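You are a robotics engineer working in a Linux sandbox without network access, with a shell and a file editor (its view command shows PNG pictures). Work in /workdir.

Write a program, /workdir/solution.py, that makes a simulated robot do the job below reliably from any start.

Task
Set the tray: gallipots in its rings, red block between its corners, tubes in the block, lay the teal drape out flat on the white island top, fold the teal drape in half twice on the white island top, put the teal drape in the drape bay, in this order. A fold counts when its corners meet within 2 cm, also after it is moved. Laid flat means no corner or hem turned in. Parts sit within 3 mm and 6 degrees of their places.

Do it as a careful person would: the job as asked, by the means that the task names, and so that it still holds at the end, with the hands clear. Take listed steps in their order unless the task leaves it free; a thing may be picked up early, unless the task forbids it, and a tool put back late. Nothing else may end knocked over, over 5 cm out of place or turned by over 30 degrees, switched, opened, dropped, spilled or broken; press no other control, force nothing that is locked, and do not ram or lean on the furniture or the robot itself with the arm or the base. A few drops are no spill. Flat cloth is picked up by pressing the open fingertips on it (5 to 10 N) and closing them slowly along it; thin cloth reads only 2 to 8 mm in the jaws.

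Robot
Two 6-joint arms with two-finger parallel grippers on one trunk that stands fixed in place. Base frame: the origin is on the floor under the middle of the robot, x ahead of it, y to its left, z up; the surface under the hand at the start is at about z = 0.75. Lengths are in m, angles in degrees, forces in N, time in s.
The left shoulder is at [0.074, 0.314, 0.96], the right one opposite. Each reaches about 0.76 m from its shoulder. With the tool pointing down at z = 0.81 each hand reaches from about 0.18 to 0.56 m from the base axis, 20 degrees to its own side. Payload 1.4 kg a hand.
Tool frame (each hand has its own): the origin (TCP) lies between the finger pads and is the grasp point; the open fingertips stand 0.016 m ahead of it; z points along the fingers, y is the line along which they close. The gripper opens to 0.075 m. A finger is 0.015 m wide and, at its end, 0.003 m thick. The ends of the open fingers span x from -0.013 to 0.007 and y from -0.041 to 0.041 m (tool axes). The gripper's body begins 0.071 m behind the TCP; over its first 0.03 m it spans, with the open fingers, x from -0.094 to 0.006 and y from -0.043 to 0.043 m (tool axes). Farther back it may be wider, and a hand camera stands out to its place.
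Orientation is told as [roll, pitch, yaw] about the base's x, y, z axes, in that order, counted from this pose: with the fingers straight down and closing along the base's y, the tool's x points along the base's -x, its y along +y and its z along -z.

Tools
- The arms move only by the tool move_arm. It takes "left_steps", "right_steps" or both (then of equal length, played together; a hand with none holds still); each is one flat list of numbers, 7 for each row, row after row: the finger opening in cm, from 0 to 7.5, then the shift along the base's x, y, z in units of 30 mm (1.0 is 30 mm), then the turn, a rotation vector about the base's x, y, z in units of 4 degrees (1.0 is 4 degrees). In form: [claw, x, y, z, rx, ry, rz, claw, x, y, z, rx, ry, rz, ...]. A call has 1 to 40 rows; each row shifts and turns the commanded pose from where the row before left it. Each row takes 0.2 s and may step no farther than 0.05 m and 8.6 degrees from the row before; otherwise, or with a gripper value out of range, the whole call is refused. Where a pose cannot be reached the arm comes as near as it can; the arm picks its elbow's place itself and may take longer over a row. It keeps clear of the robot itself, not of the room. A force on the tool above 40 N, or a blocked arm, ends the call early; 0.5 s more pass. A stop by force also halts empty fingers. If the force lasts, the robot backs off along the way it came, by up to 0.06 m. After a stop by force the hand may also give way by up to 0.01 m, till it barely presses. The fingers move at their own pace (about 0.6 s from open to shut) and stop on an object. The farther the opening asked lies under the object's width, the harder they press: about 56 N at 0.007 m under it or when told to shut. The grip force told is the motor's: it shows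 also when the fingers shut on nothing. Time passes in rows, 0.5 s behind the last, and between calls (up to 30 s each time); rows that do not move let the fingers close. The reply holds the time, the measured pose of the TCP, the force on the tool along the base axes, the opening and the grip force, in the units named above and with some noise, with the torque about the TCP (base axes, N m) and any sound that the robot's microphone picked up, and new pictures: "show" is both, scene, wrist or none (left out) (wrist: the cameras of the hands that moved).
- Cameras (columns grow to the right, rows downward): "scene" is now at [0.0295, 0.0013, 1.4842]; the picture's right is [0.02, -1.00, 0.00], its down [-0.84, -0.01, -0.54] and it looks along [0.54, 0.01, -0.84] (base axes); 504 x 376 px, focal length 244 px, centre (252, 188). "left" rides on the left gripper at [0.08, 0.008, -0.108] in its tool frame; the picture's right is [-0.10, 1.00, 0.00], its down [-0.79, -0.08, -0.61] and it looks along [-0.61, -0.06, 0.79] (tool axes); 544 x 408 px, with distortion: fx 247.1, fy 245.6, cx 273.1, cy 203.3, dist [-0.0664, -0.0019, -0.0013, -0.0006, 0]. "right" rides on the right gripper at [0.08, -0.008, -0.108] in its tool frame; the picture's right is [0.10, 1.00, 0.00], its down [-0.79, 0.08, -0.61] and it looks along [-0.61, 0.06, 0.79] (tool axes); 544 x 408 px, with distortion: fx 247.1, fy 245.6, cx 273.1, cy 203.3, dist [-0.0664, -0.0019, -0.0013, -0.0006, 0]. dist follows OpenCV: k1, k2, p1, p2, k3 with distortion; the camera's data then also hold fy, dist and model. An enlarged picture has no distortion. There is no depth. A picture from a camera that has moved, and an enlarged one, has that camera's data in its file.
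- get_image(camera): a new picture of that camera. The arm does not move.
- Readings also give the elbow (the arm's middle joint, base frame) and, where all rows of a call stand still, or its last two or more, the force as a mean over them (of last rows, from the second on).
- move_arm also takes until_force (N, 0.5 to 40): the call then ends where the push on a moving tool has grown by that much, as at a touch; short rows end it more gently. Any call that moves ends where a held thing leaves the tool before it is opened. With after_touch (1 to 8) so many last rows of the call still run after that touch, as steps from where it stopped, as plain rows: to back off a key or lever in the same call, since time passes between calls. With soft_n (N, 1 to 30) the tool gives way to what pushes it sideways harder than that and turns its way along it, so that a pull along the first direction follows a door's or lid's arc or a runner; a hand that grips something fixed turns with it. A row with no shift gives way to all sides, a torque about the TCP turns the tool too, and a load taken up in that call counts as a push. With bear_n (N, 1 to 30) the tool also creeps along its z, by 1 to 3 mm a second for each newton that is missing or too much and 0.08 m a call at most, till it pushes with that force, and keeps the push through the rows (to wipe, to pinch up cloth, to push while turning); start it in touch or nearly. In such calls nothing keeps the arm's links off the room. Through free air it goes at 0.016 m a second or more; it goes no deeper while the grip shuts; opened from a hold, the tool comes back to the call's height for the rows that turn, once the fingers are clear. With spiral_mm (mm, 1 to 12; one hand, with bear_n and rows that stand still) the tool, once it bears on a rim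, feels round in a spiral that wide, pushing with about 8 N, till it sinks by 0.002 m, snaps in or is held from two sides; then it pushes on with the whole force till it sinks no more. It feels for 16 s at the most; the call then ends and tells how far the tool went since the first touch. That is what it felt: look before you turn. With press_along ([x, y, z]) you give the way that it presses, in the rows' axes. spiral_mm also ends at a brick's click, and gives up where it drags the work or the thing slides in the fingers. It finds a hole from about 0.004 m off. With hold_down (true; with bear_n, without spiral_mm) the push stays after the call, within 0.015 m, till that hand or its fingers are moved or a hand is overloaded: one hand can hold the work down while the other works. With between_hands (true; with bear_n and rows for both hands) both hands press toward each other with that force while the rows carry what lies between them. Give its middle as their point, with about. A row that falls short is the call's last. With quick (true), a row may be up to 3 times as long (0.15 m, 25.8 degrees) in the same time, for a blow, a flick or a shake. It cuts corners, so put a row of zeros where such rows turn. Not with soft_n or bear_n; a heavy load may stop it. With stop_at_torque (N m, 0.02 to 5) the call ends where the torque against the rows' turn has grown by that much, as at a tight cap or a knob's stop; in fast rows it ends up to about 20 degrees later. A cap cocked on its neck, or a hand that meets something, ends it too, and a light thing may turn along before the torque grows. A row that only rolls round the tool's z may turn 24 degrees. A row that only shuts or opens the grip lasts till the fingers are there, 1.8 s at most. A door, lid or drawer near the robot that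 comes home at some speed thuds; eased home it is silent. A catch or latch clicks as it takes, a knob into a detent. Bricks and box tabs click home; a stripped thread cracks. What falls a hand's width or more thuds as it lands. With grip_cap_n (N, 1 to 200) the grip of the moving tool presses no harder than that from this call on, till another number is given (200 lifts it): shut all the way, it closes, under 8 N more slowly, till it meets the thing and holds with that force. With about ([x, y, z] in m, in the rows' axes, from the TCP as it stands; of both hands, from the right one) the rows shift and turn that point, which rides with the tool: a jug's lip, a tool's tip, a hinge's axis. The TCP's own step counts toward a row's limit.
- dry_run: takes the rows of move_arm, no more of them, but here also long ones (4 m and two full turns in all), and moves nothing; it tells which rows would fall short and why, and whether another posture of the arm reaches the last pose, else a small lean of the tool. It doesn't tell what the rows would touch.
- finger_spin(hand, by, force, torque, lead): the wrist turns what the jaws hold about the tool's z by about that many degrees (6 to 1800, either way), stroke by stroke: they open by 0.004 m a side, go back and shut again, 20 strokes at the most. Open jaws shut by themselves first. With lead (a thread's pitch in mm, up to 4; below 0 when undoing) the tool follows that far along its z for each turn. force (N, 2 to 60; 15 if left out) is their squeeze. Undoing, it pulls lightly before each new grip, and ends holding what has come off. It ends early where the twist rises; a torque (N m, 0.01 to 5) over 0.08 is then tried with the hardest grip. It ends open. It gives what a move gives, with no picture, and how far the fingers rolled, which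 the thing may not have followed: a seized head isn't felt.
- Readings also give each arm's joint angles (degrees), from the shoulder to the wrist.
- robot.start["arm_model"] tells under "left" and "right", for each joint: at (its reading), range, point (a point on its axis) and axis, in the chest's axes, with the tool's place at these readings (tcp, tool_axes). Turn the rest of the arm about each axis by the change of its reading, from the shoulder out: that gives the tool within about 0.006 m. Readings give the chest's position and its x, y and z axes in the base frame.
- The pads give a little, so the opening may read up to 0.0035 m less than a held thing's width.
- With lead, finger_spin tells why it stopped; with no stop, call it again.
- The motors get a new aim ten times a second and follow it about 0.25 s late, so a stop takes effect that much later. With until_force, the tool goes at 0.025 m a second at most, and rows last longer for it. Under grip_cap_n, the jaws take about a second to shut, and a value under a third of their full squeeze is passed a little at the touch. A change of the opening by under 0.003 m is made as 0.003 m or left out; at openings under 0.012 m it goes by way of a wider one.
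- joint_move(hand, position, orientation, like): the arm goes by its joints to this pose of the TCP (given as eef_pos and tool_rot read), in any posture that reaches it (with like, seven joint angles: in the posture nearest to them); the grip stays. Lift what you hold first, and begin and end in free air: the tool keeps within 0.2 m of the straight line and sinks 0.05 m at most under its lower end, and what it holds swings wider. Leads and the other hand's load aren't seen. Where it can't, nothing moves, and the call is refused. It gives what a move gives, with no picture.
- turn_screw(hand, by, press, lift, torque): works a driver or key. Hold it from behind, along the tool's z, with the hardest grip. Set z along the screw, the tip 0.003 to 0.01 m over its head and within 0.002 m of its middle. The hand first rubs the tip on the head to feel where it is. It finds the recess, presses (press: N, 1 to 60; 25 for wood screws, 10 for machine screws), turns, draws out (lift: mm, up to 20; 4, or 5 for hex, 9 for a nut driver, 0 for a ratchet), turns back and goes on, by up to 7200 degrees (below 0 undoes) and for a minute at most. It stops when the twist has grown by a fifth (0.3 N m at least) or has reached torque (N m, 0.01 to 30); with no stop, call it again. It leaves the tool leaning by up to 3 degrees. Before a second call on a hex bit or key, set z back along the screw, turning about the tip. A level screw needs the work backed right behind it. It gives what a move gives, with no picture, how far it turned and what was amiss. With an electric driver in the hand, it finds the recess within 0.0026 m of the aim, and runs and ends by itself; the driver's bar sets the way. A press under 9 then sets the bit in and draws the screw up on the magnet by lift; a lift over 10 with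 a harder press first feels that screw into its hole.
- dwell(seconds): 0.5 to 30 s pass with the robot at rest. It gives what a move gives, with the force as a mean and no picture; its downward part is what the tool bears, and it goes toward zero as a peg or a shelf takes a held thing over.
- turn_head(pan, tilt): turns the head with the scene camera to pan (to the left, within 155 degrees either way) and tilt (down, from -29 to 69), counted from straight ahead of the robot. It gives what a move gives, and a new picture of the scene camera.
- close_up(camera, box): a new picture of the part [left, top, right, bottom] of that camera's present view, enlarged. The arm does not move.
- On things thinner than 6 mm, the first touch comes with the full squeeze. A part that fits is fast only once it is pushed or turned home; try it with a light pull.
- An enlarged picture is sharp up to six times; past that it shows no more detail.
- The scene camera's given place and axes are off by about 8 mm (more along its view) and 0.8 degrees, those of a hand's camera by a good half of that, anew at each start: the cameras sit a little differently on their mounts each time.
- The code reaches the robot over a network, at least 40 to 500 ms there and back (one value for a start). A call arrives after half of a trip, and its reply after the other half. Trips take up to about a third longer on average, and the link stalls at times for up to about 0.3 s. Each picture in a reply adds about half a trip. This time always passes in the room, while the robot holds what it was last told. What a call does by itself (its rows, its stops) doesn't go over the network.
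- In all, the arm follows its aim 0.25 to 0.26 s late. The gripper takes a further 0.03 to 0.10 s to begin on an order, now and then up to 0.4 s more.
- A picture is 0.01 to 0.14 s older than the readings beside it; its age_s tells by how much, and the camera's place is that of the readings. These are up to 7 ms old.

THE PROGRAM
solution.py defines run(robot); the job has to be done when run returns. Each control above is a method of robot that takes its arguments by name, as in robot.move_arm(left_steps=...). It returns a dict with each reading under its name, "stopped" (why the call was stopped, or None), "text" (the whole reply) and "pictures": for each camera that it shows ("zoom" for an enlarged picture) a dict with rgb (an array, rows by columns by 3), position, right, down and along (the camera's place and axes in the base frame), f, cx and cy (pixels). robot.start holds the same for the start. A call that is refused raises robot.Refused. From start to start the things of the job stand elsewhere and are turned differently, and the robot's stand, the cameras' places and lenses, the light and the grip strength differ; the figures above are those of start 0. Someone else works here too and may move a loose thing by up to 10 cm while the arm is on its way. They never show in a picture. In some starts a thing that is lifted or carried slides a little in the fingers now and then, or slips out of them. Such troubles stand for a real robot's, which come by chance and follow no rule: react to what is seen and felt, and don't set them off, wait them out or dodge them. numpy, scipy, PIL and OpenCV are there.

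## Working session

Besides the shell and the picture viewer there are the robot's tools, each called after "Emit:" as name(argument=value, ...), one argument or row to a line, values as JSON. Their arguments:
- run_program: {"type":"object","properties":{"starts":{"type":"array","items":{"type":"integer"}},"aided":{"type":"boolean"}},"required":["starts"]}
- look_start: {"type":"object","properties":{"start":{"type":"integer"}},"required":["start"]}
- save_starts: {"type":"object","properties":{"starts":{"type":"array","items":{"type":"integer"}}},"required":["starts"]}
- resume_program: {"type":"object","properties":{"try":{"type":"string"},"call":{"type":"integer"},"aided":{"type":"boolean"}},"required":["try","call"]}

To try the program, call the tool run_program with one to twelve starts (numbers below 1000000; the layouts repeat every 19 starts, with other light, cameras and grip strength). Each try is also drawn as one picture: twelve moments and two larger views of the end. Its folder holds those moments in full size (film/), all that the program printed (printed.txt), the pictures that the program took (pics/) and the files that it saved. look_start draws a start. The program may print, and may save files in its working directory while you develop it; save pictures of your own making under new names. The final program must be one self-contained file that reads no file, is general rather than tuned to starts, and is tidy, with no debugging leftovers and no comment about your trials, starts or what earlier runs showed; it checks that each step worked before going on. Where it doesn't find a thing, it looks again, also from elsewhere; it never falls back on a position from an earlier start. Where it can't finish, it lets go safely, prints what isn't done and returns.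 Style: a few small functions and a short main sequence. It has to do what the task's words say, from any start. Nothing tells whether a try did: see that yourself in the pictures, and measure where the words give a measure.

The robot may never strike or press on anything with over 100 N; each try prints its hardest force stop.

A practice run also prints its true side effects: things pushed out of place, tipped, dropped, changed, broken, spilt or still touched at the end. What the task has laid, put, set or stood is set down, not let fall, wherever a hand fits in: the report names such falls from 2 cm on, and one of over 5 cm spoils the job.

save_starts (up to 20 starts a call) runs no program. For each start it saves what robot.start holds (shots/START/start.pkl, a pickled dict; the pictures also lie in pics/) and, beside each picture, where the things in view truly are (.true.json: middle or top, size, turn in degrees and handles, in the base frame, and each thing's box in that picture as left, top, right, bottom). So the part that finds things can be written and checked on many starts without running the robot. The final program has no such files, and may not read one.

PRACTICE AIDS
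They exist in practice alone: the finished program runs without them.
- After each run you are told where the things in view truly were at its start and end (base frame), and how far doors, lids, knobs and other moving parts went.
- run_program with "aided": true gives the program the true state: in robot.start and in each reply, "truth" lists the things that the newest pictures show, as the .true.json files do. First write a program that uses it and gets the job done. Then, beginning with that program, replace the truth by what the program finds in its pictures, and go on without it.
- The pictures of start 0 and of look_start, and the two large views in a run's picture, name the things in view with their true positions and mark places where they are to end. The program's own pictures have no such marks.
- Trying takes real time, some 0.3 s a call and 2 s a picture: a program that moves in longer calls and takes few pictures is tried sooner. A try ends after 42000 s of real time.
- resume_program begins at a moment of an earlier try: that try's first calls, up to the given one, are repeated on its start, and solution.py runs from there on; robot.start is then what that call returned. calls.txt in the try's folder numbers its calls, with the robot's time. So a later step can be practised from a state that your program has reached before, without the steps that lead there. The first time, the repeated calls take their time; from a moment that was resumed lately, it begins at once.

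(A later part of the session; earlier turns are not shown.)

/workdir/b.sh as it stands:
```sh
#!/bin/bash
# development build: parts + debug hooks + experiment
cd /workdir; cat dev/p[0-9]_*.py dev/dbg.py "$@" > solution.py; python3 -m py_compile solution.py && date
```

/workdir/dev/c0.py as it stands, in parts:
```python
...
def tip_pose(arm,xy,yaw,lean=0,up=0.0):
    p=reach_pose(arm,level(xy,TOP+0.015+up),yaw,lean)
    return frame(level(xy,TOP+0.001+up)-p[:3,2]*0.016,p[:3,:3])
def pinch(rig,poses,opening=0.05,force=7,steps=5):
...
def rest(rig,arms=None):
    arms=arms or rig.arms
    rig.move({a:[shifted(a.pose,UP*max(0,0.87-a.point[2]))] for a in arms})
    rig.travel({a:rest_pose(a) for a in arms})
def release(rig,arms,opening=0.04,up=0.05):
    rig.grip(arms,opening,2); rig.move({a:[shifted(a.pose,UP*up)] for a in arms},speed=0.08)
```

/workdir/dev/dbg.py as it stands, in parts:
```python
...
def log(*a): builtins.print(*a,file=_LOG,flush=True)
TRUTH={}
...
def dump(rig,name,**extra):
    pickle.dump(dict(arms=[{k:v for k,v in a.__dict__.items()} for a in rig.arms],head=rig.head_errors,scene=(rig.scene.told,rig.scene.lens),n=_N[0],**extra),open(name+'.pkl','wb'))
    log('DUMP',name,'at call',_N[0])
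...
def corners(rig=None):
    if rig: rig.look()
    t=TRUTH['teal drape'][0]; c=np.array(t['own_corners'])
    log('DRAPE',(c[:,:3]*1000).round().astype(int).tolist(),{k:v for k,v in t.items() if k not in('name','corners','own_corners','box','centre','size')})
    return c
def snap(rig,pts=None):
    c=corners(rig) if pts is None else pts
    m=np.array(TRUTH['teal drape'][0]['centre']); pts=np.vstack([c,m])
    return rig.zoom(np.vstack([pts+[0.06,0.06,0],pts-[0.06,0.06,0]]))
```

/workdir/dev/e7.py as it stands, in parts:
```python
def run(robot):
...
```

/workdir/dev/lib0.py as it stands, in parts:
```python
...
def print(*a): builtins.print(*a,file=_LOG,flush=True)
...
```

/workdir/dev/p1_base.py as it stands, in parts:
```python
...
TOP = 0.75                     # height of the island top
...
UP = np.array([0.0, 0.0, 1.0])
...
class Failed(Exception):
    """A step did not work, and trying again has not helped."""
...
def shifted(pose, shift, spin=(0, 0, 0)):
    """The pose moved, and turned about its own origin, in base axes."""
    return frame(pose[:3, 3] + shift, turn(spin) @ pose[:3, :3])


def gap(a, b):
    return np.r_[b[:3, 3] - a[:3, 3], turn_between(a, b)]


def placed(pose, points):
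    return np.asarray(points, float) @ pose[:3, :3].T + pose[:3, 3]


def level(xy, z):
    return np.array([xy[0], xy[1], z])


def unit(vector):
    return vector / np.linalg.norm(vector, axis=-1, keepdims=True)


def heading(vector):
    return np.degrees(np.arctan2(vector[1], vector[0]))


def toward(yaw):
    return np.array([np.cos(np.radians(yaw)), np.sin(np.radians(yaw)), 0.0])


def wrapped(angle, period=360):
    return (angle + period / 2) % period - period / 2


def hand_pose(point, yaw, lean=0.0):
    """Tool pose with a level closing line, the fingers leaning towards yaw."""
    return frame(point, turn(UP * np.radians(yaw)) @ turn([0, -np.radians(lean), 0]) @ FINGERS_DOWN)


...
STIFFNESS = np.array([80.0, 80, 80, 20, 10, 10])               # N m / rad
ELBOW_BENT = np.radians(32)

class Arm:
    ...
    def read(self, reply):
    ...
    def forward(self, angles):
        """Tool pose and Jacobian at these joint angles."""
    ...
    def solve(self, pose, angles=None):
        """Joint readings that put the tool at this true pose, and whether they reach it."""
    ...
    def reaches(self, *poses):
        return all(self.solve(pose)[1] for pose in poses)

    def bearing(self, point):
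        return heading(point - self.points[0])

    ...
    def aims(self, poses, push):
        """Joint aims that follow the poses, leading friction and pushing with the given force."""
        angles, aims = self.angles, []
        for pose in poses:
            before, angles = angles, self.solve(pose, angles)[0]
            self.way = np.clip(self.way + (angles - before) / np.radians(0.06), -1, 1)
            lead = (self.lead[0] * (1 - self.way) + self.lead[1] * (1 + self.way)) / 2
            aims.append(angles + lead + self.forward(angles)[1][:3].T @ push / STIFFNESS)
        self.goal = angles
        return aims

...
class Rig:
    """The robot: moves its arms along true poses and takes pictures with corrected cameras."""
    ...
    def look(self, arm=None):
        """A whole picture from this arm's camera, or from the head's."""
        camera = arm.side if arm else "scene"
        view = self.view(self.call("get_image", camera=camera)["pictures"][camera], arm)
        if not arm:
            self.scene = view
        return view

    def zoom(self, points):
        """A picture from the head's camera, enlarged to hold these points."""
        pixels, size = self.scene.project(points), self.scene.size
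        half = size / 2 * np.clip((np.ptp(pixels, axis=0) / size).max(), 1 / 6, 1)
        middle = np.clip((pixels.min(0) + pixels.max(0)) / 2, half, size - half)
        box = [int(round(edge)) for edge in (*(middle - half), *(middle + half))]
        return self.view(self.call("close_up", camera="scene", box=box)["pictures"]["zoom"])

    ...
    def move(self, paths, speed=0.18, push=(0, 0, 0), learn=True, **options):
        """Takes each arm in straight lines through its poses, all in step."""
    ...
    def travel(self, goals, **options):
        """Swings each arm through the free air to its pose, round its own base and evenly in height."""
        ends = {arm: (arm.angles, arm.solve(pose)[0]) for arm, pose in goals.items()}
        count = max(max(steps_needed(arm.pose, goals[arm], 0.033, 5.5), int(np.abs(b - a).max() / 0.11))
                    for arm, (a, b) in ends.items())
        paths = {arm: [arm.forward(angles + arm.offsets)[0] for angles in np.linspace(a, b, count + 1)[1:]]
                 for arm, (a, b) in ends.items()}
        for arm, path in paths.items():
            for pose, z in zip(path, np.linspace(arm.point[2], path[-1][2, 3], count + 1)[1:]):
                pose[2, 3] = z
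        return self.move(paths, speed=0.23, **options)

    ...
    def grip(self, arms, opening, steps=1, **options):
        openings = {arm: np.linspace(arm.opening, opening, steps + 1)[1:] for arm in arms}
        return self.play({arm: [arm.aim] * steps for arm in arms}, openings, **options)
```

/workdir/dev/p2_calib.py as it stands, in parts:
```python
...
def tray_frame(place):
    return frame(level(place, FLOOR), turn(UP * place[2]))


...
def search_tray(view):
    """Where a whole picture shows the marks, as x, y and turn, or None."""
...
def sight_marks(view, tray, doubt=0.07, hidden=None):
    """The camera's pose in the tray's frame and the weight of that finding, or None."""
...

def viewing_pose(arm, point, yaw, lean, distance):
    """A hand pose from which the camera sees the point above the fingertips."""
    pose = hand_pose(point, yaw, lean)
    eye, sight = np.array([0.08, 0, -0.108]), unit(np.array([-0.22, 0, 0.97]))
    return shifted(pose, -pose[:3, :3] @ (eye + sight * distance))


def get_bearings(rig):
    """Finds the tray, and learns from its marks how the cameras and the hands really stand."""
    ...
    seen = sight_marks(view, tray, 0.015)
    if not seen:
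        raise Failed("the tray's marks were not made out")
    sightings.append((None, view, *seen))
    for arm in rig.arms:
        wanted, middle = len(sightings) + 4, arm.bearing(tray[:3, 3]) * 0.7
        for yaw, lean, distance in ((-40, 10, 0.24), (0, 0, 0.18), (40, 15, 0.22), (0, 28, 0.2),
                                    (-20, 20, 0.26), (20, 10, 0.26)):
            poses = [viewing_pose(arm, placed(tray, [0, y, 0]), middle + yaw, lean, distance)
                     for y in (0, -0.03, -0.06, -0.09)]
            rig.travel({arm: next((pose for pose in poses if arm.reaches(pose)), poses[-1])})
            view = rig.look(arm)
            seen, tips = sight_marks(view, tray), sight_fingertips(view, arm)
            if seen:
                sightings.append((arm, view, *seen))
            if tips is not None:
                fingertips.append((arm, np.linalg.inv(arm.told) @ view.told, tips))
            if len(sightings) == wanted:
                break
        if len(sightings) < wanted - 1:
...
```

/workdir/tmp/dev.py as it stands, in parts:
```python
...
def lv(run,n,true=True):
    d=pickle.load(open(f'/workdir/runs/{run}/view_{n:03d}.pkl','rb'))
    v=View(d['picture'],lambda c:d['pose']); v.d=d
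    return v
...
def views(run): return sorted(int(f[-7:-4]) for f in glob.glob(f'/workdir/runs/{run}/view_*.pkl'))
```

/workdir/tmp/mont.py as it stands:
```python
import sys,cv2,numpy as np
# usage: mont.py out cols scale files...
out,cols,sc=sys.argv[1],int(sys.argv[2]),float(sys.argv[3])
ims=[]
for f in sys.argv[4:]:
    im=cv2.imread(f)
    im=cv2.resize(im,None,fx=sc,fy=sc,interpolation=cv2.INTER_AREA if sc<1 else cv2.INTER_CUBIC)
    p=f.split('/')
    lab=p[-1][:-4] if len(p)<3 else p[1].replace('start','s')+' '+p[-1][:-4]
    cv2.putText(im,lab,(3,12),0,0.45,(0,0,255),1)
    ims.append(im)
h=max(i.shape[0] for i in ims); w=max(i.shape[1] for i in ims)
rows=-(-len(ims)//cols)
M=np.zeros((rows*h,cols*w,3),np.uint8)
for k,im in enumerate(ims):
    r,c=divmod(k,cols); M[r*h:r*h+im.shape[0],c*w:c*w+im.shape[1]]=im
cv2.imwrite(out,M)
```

Emit:
run_program(
  starts=[14,3,10],
  aided=true,
)

```text
start 14: the program ran to its end; ended at 98 s after 53 calls; force stops 0; side effects: none; picture: runs/010_start14/film.png
truly, at the start (base frame, m): steel gallipot middle [0.297, 0.261, 0.765], turned -72.0 degrees; steel gallipot middle [0.381, 0.255, 0.765], turned 105.0 degrees; red tube block middle [0.491, 0.275, 0.764], turned -83.0 degrees; flushing tube middle [0.564, 0.294, 0.794], turned -93.0 degrees; flushing tube middle [0.608, 0.292, 0.794], turned -93.0 degrees; teal drape middle [0.379, -0.332, 0.756], its own corners [[0.26, -0.202, 0.751], [0.279, -0.554, 0.751], [0.473, -0.445, 0.751], [0.458, -0.109, 0.751]], 47% lying open; white island top top [0.475, -0.265, 0.75], turned -90.0 degrees; drape bay top [0.486, 0.08, 0.754], turned -90.0 degrees; transfer tray middle [0.428, 0.08, 0.76], turned -90.0 degrees; island labels drawer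 middle [0.36, 0.015, 0.617], slid to 0.0 (shut 0.0, open 0.361); white tube stand middle [0.586, 0.293, 0.763], turned -93.0 degrees
truly, at the end (base frame, m): steel gallipot middle [0.297, 0.261, 0.765], turned -72.0 degrees; steel gallipot middle [0.381, 0.255, 0.765], turned 105.0 degrees; red tube block middle [0.491, 0.275, 0.764], turned -83.0 degrees; flushing tube middle [0.564, 0.294, 0.794], turned -93.0 degrees; flushing tube middle [0.608, 0.292, 0.794], turned -93.0 degrees; teal drape middle [0.445, -0.378, 0.755], its own corners [[0.265, -0.196, 0.758], [0.26, -0.538, 0.751], [0.625, -0.533, 0.781], [0.592, -0.205, 0.751]], 78% lying open; white island top top [0.475, -0.265, 0.75], turned -90.0 degrees; drape bay top [0.486, 0.08, 0.754], turned -90.0 degrees; island denuding drawer middle [0.36, -0.595, 0.617], slid to 0.0 (shut 0.0, open 0.361)
truly, parts that move: island labels drawer slides from 0 (shut) to 361 (open) mm: 0 at the start, 0 to 0 on the way, 0 at the end; island denuding drawer slides from 0 (shut) to 361 (open) mm: 0 at the start, 0 to 0 on the way, 0 at the end; island blocks drawer slides from 0 (shut) to 361 (open) mm: 0 at the start, 0 to 0 on the way, 0 at the end; island third cable flap turns from 0 (shut) to 95 (open) degrees: -0 at the start, -0 to -0 on the way, -0 at the end; island fourth cable flap turns from 0 (shut) to 95 (open) degrees: -0 at the start, -0 to -0 on the way, -0 at the end; yellow carry incubator power switch turns from -11 (shut) to 11 (open) degrees: -11 at the start, -11 to -11 on the way, -11 at the end

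start 3: the program crashed; ended at 51 s after 24 calls; force stops 0; side effects: none; picture: runs/010_start3/film.png
truly, at the start (base frame, m): steel gallipot middle [0.314, 0.423, 0.765], turned 122.0 degrees; steel gallipot middle [0.399, 0.449, 0.765], turned -63.0 degrees; red tube block middle [0.531, 0.421, 0.764], turned -99.0 degrees; flushing tube middle [0.629, 0.447, 0.794], turned -86.0 degrees; flushing tube middle [0.673, 0.45, 0.794], turned -86.0 degrees; teal drape middle [0.429, -0.178, 0.756], its own corners [[0.363, -0.015, 0.751], [0.259, -0.352, 0.751], [0.479, -0.318, 0.751], [0.58, 0.004, 0.751]], 47% lying open; white island top top [0.525, -0.115, 0.75], turned -90.0 degrees; drape bay top [0.536, 0.23, 0.754], turned -90.0 degrees; transfer tray middle [0.478, 0.23, 0.76], turned -90.0 degrees; island labels drawer middle [0.41, 0.165, 0.617], slid to 0.0 (shut 0.0, open 0.361)
truly, at the end (base frame, m): steel gallipot middle [0.314, 0.423, 0.765], turned 122.0 degrees; steel gallipot middle [0.399, 0.449, 0.765], turned -63.0 degrees; red tube block middle [0.531, 0.421, 0.764], turned -99.0 degrees; flushing tube middle [0.629, 0.447, 0.794], turned -86.0 degrees; flushing tube middle [0.673, 0.45, 0.794], turned -86.0 degrees; teal drape middle [0.429, -0.178, 0.756], its own corners [[0.363, -0.015, 0.751], [0.259, -0.352, 0.751], [0.479, -0.318, 0.751], [0.58, 0.004, 0.751]], 47% lying open; white island top top [0.525, -0.115, 0.75], turned -90.0 degrees; drape bay top [0.536, 0.23, 0.754], turned -90.0 degrees; transfer tray middle [0.478, 0.23, 0.76], turned -90.0 degrees; island labels drawer middle [0.41, 0.165, 0.617], slid to 0.0 (shut 0.0, open 0.361); island tissue drawer middle [0.402, 0.165, 0.428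], slid to 0.0 (shut 0.0, open 0.361)
truly, parts that move: island labels drawer slides from 0 (shut) to 361 (open) mm: 0 at the start, 0 to 0 on the way, 0 at the end; yellow carry incubator lid turns from 0 (shut) to 95 (open) degrees: -0 at the start, -0 to -0 on the way, -0 at the end; island denuding drawer slides from 0 (shut) to 361 (open) mm: 0 at the start, 0 to 0 on the way, 0 at the end; island tissue drawer slides from 0 (shut) to 361 (open) mm: 0 at the start, 0 to 0 on the way, 0 at the end
Traceback (most recent call last):
  File "solution.py", line 681, in run
    tray=get_bearings(rig)
  File "solution.py", line 589, in get_bearings
    raise Failed(f"the {arm.side} hand's camera did not find the tray's marks")
<run_path>.Failed: the right hand's camera did not find the tray's marks

start 10: the program ran to its end; ended at 89 s after 53 calls; force stops 0; side effects: none; picture: runs/010_start10/film.png
truly, at the start (base frame, m): steel gallipot middle [0.323, 0.312, 0.765], turned 144.0 degrees; steel gallipot middle [0.421, 0.3, 0.765], turned -82.0 degrees; red tube block middle [0.497, 0.337, 0.764], turned -100.0 degrees; flushing tube middle [0.571, 0.342, 0.794], turned -99.0 degrees; flushing tube middle [0.615, 0.335, 0.794], turned -99.0 degrees; teal drape middle [0.485, -0.261, 0.756], its own corners [[0.338, -0.164, 0.751], [0.444, -0.501, 0.751], [0.605, -0.347, 0.751], [0.507, -0.026, 0.751]], 47% lying open; white island top top [0.525, -0.215, 0.75], turned -90.0 degrees; drape bay top [0.536, 0.13, 0.754], turned -90.0 degrees; transfer tray middle [0.478, 0.13, 0.76], turned -90.0 degrees; island labels drawer middle [0.41, 0.065, 0.617], slid to 0.0 (shut 0.0, open 0.361); white tube stand middle [0.593, 0.339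, 0.763], turned -99.0 degrees
truly, at the end (base frame, m): steel gallipot middle [0.323, 0.312, 0.765], turned 144.0 degrees; steel gallipot middle [0.421, 0.3, 0.765], turned -82.0 degrees; red tube block middle [0.497, 0.337, 0.764], turned -100.0 degrees; flushing tube middle [0.571, 0.342, 0.794], turned -99.0 degrees; flushing tube middle [0.615, 0.335, 0.794], turned -99.0 degrees; teal drape middle [0.548, -0.277, 0.756], its own corners [[0.34, -0.159, 0.758], [0.432, -0.492, 0.751], [0.758, -0.364, 0.759], [0.61, -0.063, 0.751]], 73% lying open; white island top top [0.525, -0.215, 0.75], turned -90.0 degrees; drape bay top [0.537, 0.133, 0.754], turned -90.0 degrees; island denuding drawer middle [0.41, -0.545, 0.617], slid to 0.0 (shut 0.0, open 0.361)
truly, parts that move: island labels drawer slides from 0 (shut) to 361 (open) mm: 0 at the start, 0 to 0 on the way, 0 at the end; island denuding drawer slides from 0 (shut) to 361 (open) mm: 0 at the start, 0 to 0 on the way, 0 at the end; island tissue drawer slides from 0 (shut) to 361 (open) mm: 0 at the start, 0 to 0 on the way, 0 at the end; island fourth cable flap turns from 0 (shut) to 95 (open) degrees: -0 at the start, -0 to -0 on the way, -0 at the end; island third cable flap turns from 0 (shut) to 95 (open) degrees: -0 at the start, -0 to -0 on the way, -0 at the end; island blocks drawer slides from 0 (shut) to 361 (open) mm: 0 at the start, 0 to 0 on the way, 0 at the end
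```

```bash
cd /workdir; sed -n '/^tray/,$p' runs/010_start14/log.txt | grep -v -E "get_image|close_up" | cut -c1-290; grep -E "^tray|PINCH" runs/010_start10/log.txt;  tail -n 12 runs/010_start3/log.txt | cut -c1-250; cat > tmp/z.sh <<'EOF'
#!/bin/bash
# z.sh cols scale skip run... : montage of the zoom pictures
cd /workdir; c=$1; s=$2; k=$3; shift; shift; shift; f=""
for r in "$@"; do f="$f $(ls runs/$r/pics/*zoom.png | tail -n +$((k+1)))"; done
python3 tmp/mont.py tmp/m.png $c $s $f
EOF
chmod +x tmp/z.sh; tmp/z.sh 4 0.8 2 010_start14 010_start10; python3 -c "
import cv2;print(cv2.imread('/workdir/tmp/m.png').shape)"
```

```text
tray [0.2936 0.0847 0.754 ] 0.8297978002787915 [0.428, 0.08, 0.76] [-0.0056  0.0031 -0.0001 -0.0125 -0.0236 -0.013 ]
DRAPE [[260, -202, 751], [279, -554, 751], [473, -445, 751], [458, -109, 751]] {'top_z': 0.772, 'lies_open': 0.47}
DUMP cal at call 23
DRAPE [[260, -202, 751], [279, -554, 751], [473, -445, 751], [458, -109, 751]] {'top_z': 0.772, 'lies_open': 0.47}
#24 move_arm t=56.4 | l n=35 at [ 0.2876 -0.2262  0.8402] err [-0.5  0.9  5. ][ 0.1 -0.8  0.5  0.2  0.3  0.3] F[-3.7 12.7 -1.7] w=0.0499 g=0.0 | r n=35 at [ 0.4387 -0.4142  0.8363] err [-0.7  0.7 -0.8][-0.3 -0.3  0.7 -0.5 -0.8 -0.1] F[-0.8 -0.6  0. ] w=0.0499 g=0.2 
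#25 move_arm t=58.0 | l n=4 at [ 0.2886 -0.2276  0.7778] err [ 0.5 -0.4  0.5][-0.1  0.  -0.1  0.  -0.1  0.3] F[ 1.6 -4.4  1.1] w=0.0499 g=0.1 | r n=4 at [ 0.4376 -0.4146  0.7787] err [-1.9  0.3 -0.3][-0.1 -0.1  0.3  0.1 -0.2 -0. ] F[-0.4 -0.3  1.6] w=0.0499 g=0.1 
#26 move_arm t=59.2 | l n=2 at [ 0.2888 -0.2314  0.7718] err [ 0.6 -4.1  3.8][ 0.1 -0.1 -0.3 -0.5  0.1  0. ] F[ 1.3 -2.8  4. ] w=0.0499 g=0.2 | r n=2 at [ 0.4377 -0.4149  0.7691] err [-1.7  0.1 -0.9][-0.2  0.2  0.   0.3 -0.2 -0. ] F[ 2.9 -0.6  0.3] w=0.0499 g=0.0 
#27 move_arm t=60.4 | l n=2 at [ 0.2881 -0.2306  0.7689] err [-0.  -3.4  3.8][ 0.1 -0.2 -0.3 -0.3 -0.1 -0.1] F[ 0.1 -3.8 11.3] w=0.0499 g=0.0 | r n=2 at [ 0.4351 -0.4143  0.7619] err [-4.3  0.7 -5.2][ 0.1  0.7  0.1  0.2  0.5 -0. ] F[ 3.2 -1.7  7.8] w=0.0499 g=0.1 
#28 move_arm t=63.8 | l n=5 at [ 0.2885 -0.2305  0.769 ] err [ 0.4 -3.3  4. ][ 0.  -0.3 -0.2 -0.4 -0.2 -0.2] F[ 0.8 -1.5 10.9] w=0.0042 g=0.1 | r n=5 at [ 0.4338 -0.4146  0.7615] err [-5.6  0.4 -5.6][ 0.1  0.8  0.2  0.4  0.6 -0. ] F[ 2.5 -2.1  9.8] w=0.0042 g=0.0 
#29 move_arm t=65.2 | l n=1 at [ 0.2885 -0.2305  0.769 ] err [ 0.4 -3.3  4. ][ 0.  -0.3 -0.2 -0.4 -0.2 -0.2] F[ 0.7 -0.9  9.4] w=0.0026 g=51.9 | r n=1 at [ 0.4339 -0.4145  0.7616] err [-5.5  0.5 -5.5][ 0.1  0.7  0.2  0.3  0.6 -0. ] F[ 3.3 -2.3  8.1] w=0.0026 g=52.3 
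#30 move_arm t=66.8 | l n=4 at [ 0.2893 -0.2278  0.7857] err [ 1.3 -0.6  0.4][-0.   0.1 -0.2 -0.   0.2  0.1] F[ 2.7 -5.7 -1.5] w=0.0026 g=51.6 | r n=4 at [ 0.4372 -0.416   0.7839] err [-2.2 -1.1 -3.2][-0.1  0.1  0.6 -0.5  0.5  0. ] F[-0.9 -0.2 -1.7] w=0.0026 g=52.3 
PINCH [0.0026, 0.0026]
DRAPE [[264, -201, 775], [265, -539, 751], [472, -449, 783], [459, -119, 752]] {'top_z': 0.796, 'lies_open': 0.43}
#35 move_arm t=71.2 | r n=9 at [ 0.5598 -0.4687  0.7799] err [ 0.1  2.4 -1.5][ 0.2  0.   0.3 -0.2 -0.  -0.2] F[-10.4   3.    0.3] w=0.0026 g=52.7 
DRAPE [[264, -201, 775], [262, -538, 751], [592, -503, 791], [522, -177, 751]] {'top_z': 0.796, 'lies_open': 0.64}
#38 move_arm t=73.4 | r n=2 at [ 0.574  -0.4846  0.7776] err [-3.1  2.2 -3.4][ 0.   0.2  0.3  0.4 -0.3 -0.1] F[-5.1  2.9 -0.4] w=0.0026 g=52.2 
DRAPE [[264, -201, 775], [262, -538, 751], [606, -516, 791], [549, -187, 751]] {'top_z': 0.793, 'lies_open': 0.69}
#41 move_arm t=75.5 | r n=2 at [ 0.5903 -0.497   0.7818] err [ 2.4 -0.8  1.3][ 0.   0.4 -1.   0.2  0.  -0.3] F[-5.5  1.8  1.9] w=0.0026 g=52.5 
DRAPE [[264, -201, 775], [260, -538, 751], [621, -529, 798], [581, -201, 751]] {'top_z': 0.798, 'lies_open': 0.74}
#44 move_arm t=77.5 | r n=1 at [ 0.5917 -0.5029  0.7728] err [-2.9 -0.5 -7.5][-0.1  0.8 -0.1  0.1  0.3  0.1] F[11.7 -3.2 -1.8] w=0.0026 g=51.7 
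DRAPE [[264, -201, 775], [260, -538, 751], [622, -534, 789], [590, -204, 751]] {'top_z': 0.789, 'lies_open': 0.76}
#47 move_arm t=79.6 | l n=2 at [ 0.2893 -0.2283  0.7749] err [ 0.5 -0.5 -0.3][-0.  -0.4  0.9 -1.   0.   0.1] F[ 0.3 -1.4  1.2] w=0.0026 g=52.4 | r n=2 at [ 0.5933 -0.5041  0.7662] err [ 1.6 -1.2  3.4][-0.  -0.6  0.5 -0.7  0.1 -0.1] F[-3.9  1.6  1.1] w=0.0026 g=51.5 
#48 move_arm t=85.8 | l n=2 at [ 0.2892 -0.2274  0.7729] err [ 0.4  0.4 -2.4][-0.1 -0.3  1.1 -1.1  0.   0.2] F[-2.2  3.3  1.1] w=0.0394 g=0.1 | r n=2 at [ 0.5944 -0.5042  0.7644] err [ 2.7 -1.3  1.6][ 0.  -0.  -0.2 -0.5  0.1 -0.1] F[-5.1  1.4  1.1] w=0.0394 g=0.0 
#49 move_arm t=87.6 | l n=4 at [ 0.291  -0.2288  0.8264] err [ 1.8 -1.4  3.6][-0.1 -0.  -0.6  0.2  0.  -0.1] F[-3.4  8.3 -2. ] w=0.0394 g=0.0 | r n=4 at [ 0.5946 -0.5044  0.8125] err [ 0.2 -0.3 -1.8][-0.   0.1  0.3 -0.4  0.  -0. ] F[-0.5 -0.1 -1.8] w=0.0394 g=0.1 
#50 move_arm t=88.9 | l n=2 at [ 0.29   -0.2259  0.8669] err [ 1.2 -2.4  5.6][-0.  -0.3 -0.5 -0.1  0.   0. ] F[ 2.2 -4.8  1.2] w=0.0394 g=0.0 | r n=2 at [ 0.5962 -0.5048  0.8709] err [ 1.6 -0.4  0.9][ 0.  -0.  -0.1 -0.3 -0.   0. ] F[ 1.2 -0.4  1. ] w=0.0394 g=0.2 
#51 move_arm t=96.6 | l n=34 at [0.1708 0.5307 0.94  ] err [ 0.8  0.7 -0. ][ 0.   0.2 -0.2  0.  -0.1 -0.3] F[1.6 1.8 0.7] w=0.0394 g=0.1 | r n=34 at [ 0.1693 -0.5313  0.9439] err [-0.8 -1.2  4. ][-0.  -0.7 -0.2  0.1  0.4  0.2] F[ 3.  -3.8  0.4] w=0.0394 g=0.0 
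DRAPE [[265, -196, 758], [260, -538, 751], [625, -533, 781], [592, -205, 751]] {'top_z': 0.784, 'lies_open': 0.78}
DUMP flat at call 53
tray [0.3471 0.126  0.754 ] 0.06880179682025307 [0.479, 0.133, 0.76] [ 0.0048  0.0067 -0.0103 -0.0152 -0.0051 -0.0118]
PINCH [0.0021, 0.0023]
#13 move_arm t=32.3 | r n=23 at [0.3226 0.093  0.8294] err [-0.5  2.7  0.5][ 0.2 -0.9  1.6 -1.4 -0.2  0.1] F[-4.  -6.2  0.1] w=0.075 g=0.1 
#14 get_image t=None {'camera': 'right'} taken
#15 move_arm t=35.8 | r n=8 at [0.3323 0.0827 0.7741] err [ 63.3  75.5 100.4][ -2.9 -11.7  -8.7  -2.3  -5.4   1.3] F[ 9.4  2.4 32.2] w=0.0748 g=0.1 
#16 get_image t=None {'camera': 'right'} taken
#17 move_arm t=40.0 | r n=11 at [0.3436 0.1278 0.8586] err [-0.7 -0.9 -6.4][ 0.1  0.6  0.2 -0.2  0.2  0. ] F[ 7.1 10.2  1.5] w=0.075 g=0.0 
#18 get_image t=None {'camera': 'right'} taken
#19 move_arm t=43.6 | r n=8 at [0.3372 0.2101 0.8401] err [ 0.   0.5 -7.5][ 0.   0.7  0.2 -0.7  0.   0. ] F[3.7 7.3 0. ] w=0.075 g=0.0 
#20 get_image t=None {'camera': 'right'} taken
#21 move_arm t=46.6 | r n=4 at [0.3109 0.1418 0.896 ] err [-6.7 -3.1 -2.5][ 0.5 -0.4  1.1  0.5 -0.1 -0.2] F[-3.6 -8.1 -1.9] w=0.075 g=0.1 
#22 get_image t=None {'camera': 'right'} taken
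#23 move_arm t=50.4 | r n=9 at [0.3187 0.0857 0.8418] err [ 4.6  5.4 -1.4][ 0.  -0.  -0.  -1.7  0.4  0. ] F[-5.7 -7.  -0.6] w=0.075 g=0.1 
#24 get_image t=None {'camera': 'right'} taken
(903, 1612, 3)
```

View /workdir/tmp/m.png

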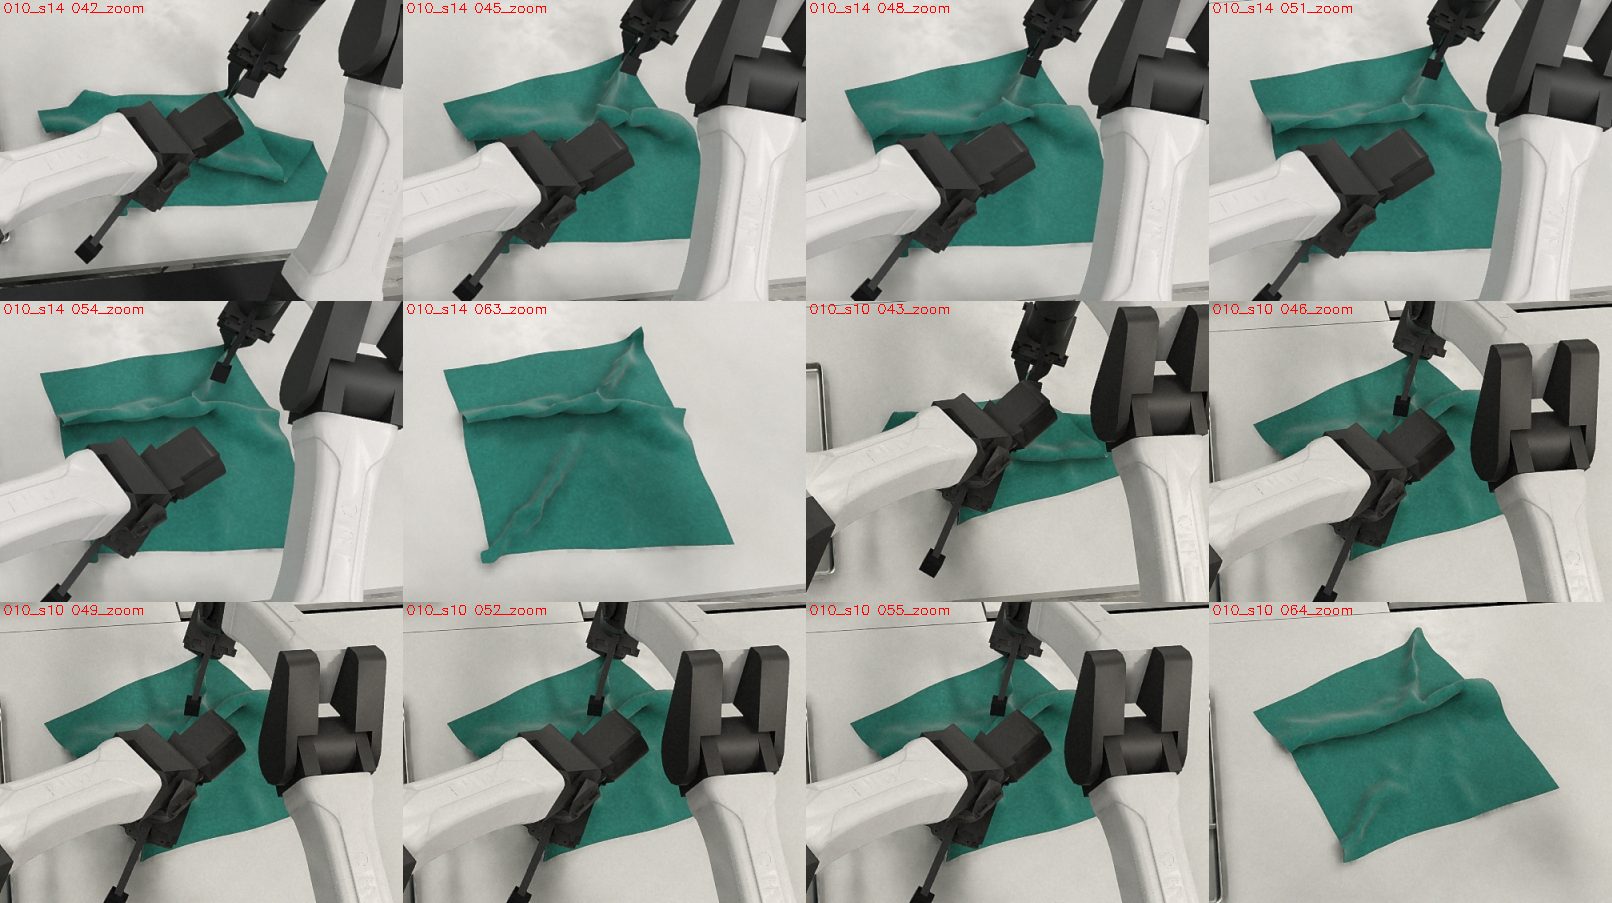

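```bash
cd /workdir && python3 - <<'EOF'
s=open('dev/p2_calib.py').read()
s=s.replace("""            poses = [viewing_pose(arm, placed(tray, [0, y, 0]), middle + yaw, lean, distance)
                     for y in (0, -0.03, -0.06, -0.09)]
            rig.travel({arm: next((pose for pose in poses if arm.reaches(pose)), poses[-1])})
""","""            poses = (viewing_pose(placed(tray, [0, -0.002 * more, 0]), middle + yaw, lean + more, distance)
                     for more in range(0, 36, 4))
            pose = next((pose for pose in poses if arm.reaches(pose)), None)
            if pose is None:
                continue
            rig.travel({arm: pose})
""")
s=s.replace("def viewing_pose(arm, point,","def viewing_pose(point,")
open('dev/p2_calib.py','w').write(s)
s=open('dev/p1_base.py').read()
s=s.replace("""        return all(self.solve(pose)[1] for pose in poses)
""","""        \"\"\"Whether the poses are within reach, with some room to spare.\"\"\"
        solved = (self.solve(pose) for pose in poses)
        return all(found and np.all(np.abs(angles[:, None] - self.limits) > 0.05) for angles, found in solved)
""")
s=s.replace("""            before, angles = angles, self.solve(pose, angles)[0]
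""","""            before, angles = angles, self.solve(pose, angles)[0]
            if np.linalg.norm(self.forward(angles + self.offsets)[0][:3, 3] - pose[:3, 3]) > 0.01:
                raise Failed(f"a place is out of the {self.side} arm's reach")
""")
s=s.replace("""        ends = {arm: (arm.angles, arm.solve(pose)[0]) for arm, pose in goals.items()}
""","""        if not all(arm.solve(pose)[1] for arm, pose in goals.items()):
            raise Failed("a place is out of reach")
        ends = {arm: (arm.angles, arm.solve(pose)[0]) for arm, pose in goals.items()}
""")
s=s.replace("ELBOW_BENT = np.radians(32)","ELBOW_BENT = np.radians(27)")
open('dev/p1_base.py','w').write(s)
EOF
cat >> dev/c0.py <<'EOF'
def air_pose(arm,point,yaw,least=0):
    b=arm.bearing(point)
    for l in np.arange(least,100,3):
        p=shifted(hand_pose(point,yaw),0,-toward(b+90)*np.radians(l))
        if arm.reaches(p): return p
    log('UNREACHABLE air',arm.side,point,yaw); return p
def yaw_of(pose): return heading(pose[:3,1])-90
def carry(rig,paths,yaws,speed=0.12,step=0.04):
    """paths: points per arm"""
    last={a:a.point for a in paths}; poses={a:[] for a in paths}
    for i in range(len(next(iter(paths.values())))):
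        n=max(1,int(np.ceil(max(np.linalg.norm(paths[a][i]-last[a]) for a in paths)/step)))
        for a in paths:
            poses[a]+=[air_pose(a,q,yaws[a]) for q in np.linspace(last[a],paths[a][i],n+1)[1:]]; last[a]=paths[a][i]
    return rig.move(poses,speed=speed)
def unpinch(rig,poses,opening=0.055,force=4,steps=5):
    arms=list(poses)
    rig.move({a:[shifted(p,UP*0.004)] for a,p in poses.items()},speed=0.05,learn=False)
    rig.move({a:[p] for a,p in poses.items()},speed=0.03,push=-UP*force)
    rig.grip(arms,opening,steps)
    rig.move({a:[shifted(p,UP*0.05)] for a,p in poses.items()},speed=0.06,learn=False)
def flatten(rig,tray,inn=0.034,side=0.022,opening=0.05):
    L,R=rig.arms
    A,B,C,D=corners()
    v=unit(A-B); u=np.cross(v,UP)
    poses={L:tip_pose(L,A+u*inn-v*side,heading(v)),R:tip_pose(R,B+u*inn+v*side,heading(v))}
    pinch(rig,poses,opening)
    for a in rig.arms: rig.look(a)
    span=np.linalg.norm(A-B)-2*side
    xf=tray[0,3]-0.09+0.02+inn; yl=tray[1,3]-0.13-0.03-side
    yaws={a:yaw_of(p) for a,p in poses.items()}
    carry(rig,{a:[p[:3,3]+u*0.12+UP*0.16] for a,p in poses.items()},yaws)
    yaws={a:y-wrapped(heading(u)) for a,y in yaws.items()}
    ys={L:yl,R:yl-span}
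    carry(rig,{a:[np.array([xf+0.3,ys[a],TOP+0.335])] for a in rig.arms},yaws)
    rig.look()
    carry(rig,{a:[np.array([xf+0.22,ys[a],TOP+0.25]),np.array([xf+0.04,ys[a],TOP+0.05]),np.array([xf,ys[a],TOP+0.035])] for a in rig.arms},yaws)
    snap(rig)
    unpinch(rig,{a:tip_pose(a,[xf,ys[a]],yaws[a]) for a in rig.arms})
    rest(rig); snap(rig)
def fold1(rig,tray,side=0.022,opening=0.04):
    L,R=rig.arms
    A,B,C,D=corners()
    ml,mr=(A+D)/2,(B+C)/2; v=unit(level(ml-mr,0)); u=np.cross(v,UP)
    poses={L:tip_pose(L,ml-v*side,heading(v)),R:tip_pose(R,mr+v*side,heading(v))}
    pinch(rig,poses,opening); snap(rig)
    yaws={a:yaw_of(p) for a,p in poses.items()}
    P={a:level(p[:3,3]+p[:3,2]*0.016,TOP) for a,p in poses.items()}
    carry(rig,{a:[P[a]+UP*0.2,P[a]+UP*0.2+u*0.1] for a in P},yaws)
    for a in rig.arms: rig.look(a)
    snap(rig)
    carry(rig,{a:[P[a]+UP*0.15+u*0.04,P[a]+UP*0.04-u*0.08,P[a]+UP*0.025-u*0.11] for a in P},yaws)
    snap(rig)
    release(rig,rig.arms); rest(rig); snap(rig)
EOF
cat > dev/e8.py <<'EOF'
def run(robot):
    rig=Rig(robot); L,R=rig.arms
    tray=get_bearings(rig)
    log('tray',tray[:3,3],heading(tray[:3,0]),TRUTH['transfer tray'][0]['centre'],rig.head_errors)
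    snap(rig); dump(rig,'cal',tray=tray)
    flatten(rig,tray); dump(rig,'flat',tray=tray)
    fold1(rig,tray); dump(rig,'fold1',tray=tray)
EOF
./b.sh dev/c0.py dev/e8.py
```

```text
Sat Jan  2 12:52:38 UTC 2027
```

Emit:
run_program(
  starts=[14,3],
  aided=true,
)

```text
start 14: the program ran to its end; ended at 145 s after 69 calls; force stops 0; side effects: none; picture: runs/011_start14/film.png
truly, at the start (base frame, m): steel gallipot middle [0.297, 0.261, 0.765], turned -72.0 degrees; steel gallipot middle [0.381, 0.255, 0.765], turned 105.0 degrees; red tube block middle [0.491, 0.275, 0.764], turned -83.0 degrees; flushing tube middle [0.564, 0.294, 0.794], turned -93.0 degrees; flushing tube middle [0.608, 0.292, 0.794], turned -93.0 degrees; teal drape middle [0.379, -0.332, 0.756], its own corners [[0.26, -0.202, 0.751], [0.279, -0.554, 0.751], [0.473, -0.445, 0.751], [0.458, -0.109, 0.751]], 47% lying open; white island top top [0.475, -0.265, 0.75], turned -90.0 degrees; drape bay top [0.486, 0.08, 0.754], turned -90.0 degrees; transfer tray middle [0.428, 0.08, 0.76], turned -90.0 degrees; island labels drawer middle [0.36, 0.015, 0.617], slid to 0.0 (shut 0.0, open 0.361); white tube stand middle [0.586, 0.293, 0.763], turned -93.0 degrees
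truly, at the end (base frame, m): steel gallipot middle [0.297, 0.261, 0.765], turned -72.0 degrees; steel gallipot middle [0.381, 0.255, 0.765], turned 105.0 degrees; red tube block middle [0.491, 0.275, 0.764], turned -83.0 degrees; flushing tube middle [0.564, 0.294, 0.794], turned -93.0 degrees; flushing tube middle [0.608, 0.292, 0.794], turned -93.0 degrees; teal drape middle [0.329, -0.274, 0.756], its own corners [[0.297, -0.069, 0.751], [0.346, -0.421, 0.751], [0.462, -0.464, 0.755], [0.393, -0.125, 0.751]], 56% lying open; white island top top [0.475, -0.265, 0.75], turned -90.0 degrees; drape bay top [0.486, 0.08, 0.754], turned -90.0 degrees; island denuding drawer middle [0.36, -0.595, 0.617], slid to 0.0 (shut 0.0, open 0.361)
truly, parts that move: island labels drawer slides from 0 (shut) to 361 (open) mm: 0 at the start, 0 to 0 on the way, 0 at the end; island denuding drawer slides from 0 (shut) to 361 (open) mm: 0 at the start, 0 to 0 on the way, 0 at the end; island blocks drawer slides from 0 (shut) to 361 (open) mm: 0 at the start, 0 to 0 on the way, 0 at the end; island fourth cable flap turns from 0 (shut) to 95 (open) degrees: -0 at the start, -0 to -0 on the way, -0 at the end

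start 3: the program crashed; ended at 52 s after 24 calls; force stops 0; side effects: none; picture: runs/011_start3/film.png
truly, at the start (base frame, m): steel gallipot middle [0.314, 0.423, 0.765], turned 122.0 degrees; steel gallipot middle [0.399, 0.449, 0.765], turned -63.0 degrees; red tube block middle [0.531, 0.421, 0.764], turned -99.0 degrees; flushing tube middle [0.629, 0.447, 0.794], turned -86.0 degrees; flushing tube middle [0.673, 0.45, 0.794], turned -86.0 degrees; teal drape middle [0.429, -0.178, 0.756], its own corners [[0.363, -0.015, 0.751], [0.259, -0.352, 0.751], [0.479, -0.318, 0.751], [0.58, 0.004, 0.751]], 47% lying open; white island top top [0.525, -0.115, 0.75], turned -90.0 degrees; drape bay top [0.536, 0.23, 0.754], turned -90.0 degrees; transfer tray middle [0.478, 0.23, 0.76], turned -90.0 degrees; island labels drawer middle [0.41, 0.165, 0.617], slid to 0.0 (shut 0.0, open 0.361)
truly, at the end (base frame, m): steel gallipot middle [0.314, 0.423, 0.765], turned 122.0 degrees; steel gallipot middle [0.399, 0.449, 0.765], turned -63.0 degrees; red tube block middle [0.531, 0.421, 0.764], turned -99.0 degrees; flushing tube middle [0.629, 0.447, 0.794], turned -86.0 degrees; flushing tube middle [0.673, 0.45, 0.794], turned -86.0 degrees; teal drape middle [0.429, -0.178, 0.756], its own corners [[0.363, -0.015, 0.751], [0.259, -0.352, 0.751], [0.479, -0.318, 0.751], [0.58, 0.004, 0.751]], 47% lying open; drape bay top [0.536, 0.23, 0.754], turned -90.0 degrees; transfer tray middle [0.478, 0.23, 0.76], turned -90.0 degrees; island labels drawer middle [0.41, 0.165, 0.617], slid to 0.0 (shut 0.0, open 0.361)
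truly, parts that move: island labels drawer slides from 0 (shut) to 361 (open) mm: 0 at the start, 0 to 0 on the way, 0 at the end; yellow carry incubator lid turns from 0 (shut) to 95 (open) degrees: -0 at the start, -0 to -0 on the way, -0 at the end; island denuding drawer slides from 0 (shut) to 361 (open) mm: 0 at the start, 0 to 0 on the way, 0 at the end; island tissue drawer slides from 0 (shut) to 361 (open) mm: 0 at the start, 0 to 0 on the way, 0 at the end
Traceback (most recent call last):
  File "solution.py", line 744, in run
    tray=get_bearings(rig)
  File "solution.py", line 598, in get_bearings
    raise Failed(f"the {arm.side} hand's camera did not find the tray's marks")
<run_path>.Failed: the right hand's camera did not find the tray's marks
```

```bash
cd /workdir; grep -E "^(tray|DRAPE|PINCH|UNREACH)|reach|stopped|left the" runs/011_start14/log.txt | cut -c1-250; tmp/z.sh 4 0.8 2 011_start14; cp tmp/m.png tmp/m2.png; cat > tmp/t1.py <<'EOF'
exec(open('/workdir/tmp/dev.py').read())
run='011_start3'
sc=lv(run,2); place=search_tray(sc); print(place); tray=tray_frame(place)
for n in views(run)[3:]:
    v=lv(run,n)
    s=sight_marks(v,tray); p=search_tray(v)
    s2=None if p is None else sight_marks(v,tray_frame(p),0.01)
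    print(n,v.d['side'],None if s is None else gap(np.linalg.inv(tray)@v.pose,s[0]),p,None if s2 is None else gap(np.linalg.inv(tray)@v.pose,s2[0]))
EOF
python3 tmp/t1.py
```

```text
tray [0.2946 0.0849 0.754 ] 1.0470019877729517 [0.428, 0.08, 0.76] [-0.0051  0.0024  0.0007 -0.0121 -0.0254 -0.0161]
DRAPE [[260, -202, 751], [279, -554, 751], [473, -445, 751], [458, -109, 751]] {'top_z': 0.772, 'lies_open': 0.47}
DRAPE [[260, -202, 751], [279, -554, 751], [473, -445, 751], [458, -109, 751]] {'top_z': 0.772, 'lies_open': 0.47}
#28 move_arm t=63.5 | l n=5 at [ 0.2985 -0.2238  0.7739] err [ 3.5 -8.   8.8][-0.  -0.7  0.1 -1.7 -0.1  0.1] F[-0.3 -0.7  0.4] w=0.0035 g=0.5 | r n=5 at [ 0.3067 -0.5265  0.7644] err [-5.   3.7 -2.7][-0.2  0.5  0.2  0.9  0.1  0.2] F[0.  0.3 0.3] w=0.
PINCH [0.0022, 0.0022]
DRAPE [[249, -72, 759], [262, -428, 754], [506, -440, 751], [422, -100, 751]] {'top_z': 0.786, 'lies_open': 0.69}
DRAPE [[230, -71, 751], [223, -424, 751], [506, -440, 751], [424, -101, 751]] {'top_z': 0.768, 'lies_open': 0.76}
DRAPE [[230, -71, 751], [223, -424, 751], [506, -440, 751], [424, -101, 751]] {'top_z': 0.768, 'lies_open': 0.76}
#51 move_arm t=119.1 | l n=5 at [ 0.3293 -0.1043  0.7695] err [-0.   2.8  2.1][ 0.3 -0.  -0.4  1.   1.4 -0.3] F[-1.2 -0.9  0.7] w=0.0032 g=0.4 | r n=5 at [ 0.3568 -0.409   0.7628] err [-5.3  1.2 -4.3][-0.   0.8  0.1  0.5  0.4  0.1] F[-0.9 -0.4  0.4] 
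PINCH [0.0022, 0.0022]
DRAPE [[252, -73, 751], [261, -428, 751], [494, -450, 751], [416, -111, 751]] {'top_z': 0.785, 'lies_open': 0.66}
DRAPE [[426, -84, 842], [433, -413, 846], [468, -464, 757], [392, -125, 751]] {'top_z': 0.952, 'lies_open': 0.17}
DRAPE [[297, -69, 751], [339, -421, 767], [462, -464, 756], [393, -125, 751]] {'top_z': 0.784, 'lies_open': 0.54}
DRAPE [[297, -69, 751], [346, -421, 751], [462, -464, 755], [393, -125, 751]] {'top_z': 0.783, 'lies_open': 0.56}
[0.344 0.216 0.   ]
5 left [ 0.0153 -0.0037  0.0016  0.0272  0.0856 -0.0765] [0.356  0.216  0.1047] [ 0.0152 -0.0031  0.0013  0.0246  0.0848 -0.0771]
7 left [ 0.0114  0.0009  0.0062  0.0101  0.0922 -0.0822] [0.35   0.216  0.1047] [ 0.0114  0.0009  0.0062  0.01    0.0918 -0.0822]
9 left [-0.0031  0.0045  0.0032  0.0278  0.1046 -0.0798] [0.368  0.216  0.1047] [-0.0031  0.0045  0.0032  0.0278  0.1046 -0.0798]
11 left [ 0.0067  0.0037  0.0001  0.0605  0.0897 -0.0754] [0.364  0.214  0.1047] [ 0.0069  0.0036  0.0003  0.0608  0.0912 -0.0755]
14 right [ 0.0094 -0.0265 -0.003  -0.0921  0.0676 -0.0051] None None
16 right None None None
18 right None None None
20 right None None None
22 right [ 0.0094 -0.0262 -0.0032 -0.0913  0.0606  0.0027] None None
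24 right None None None
```

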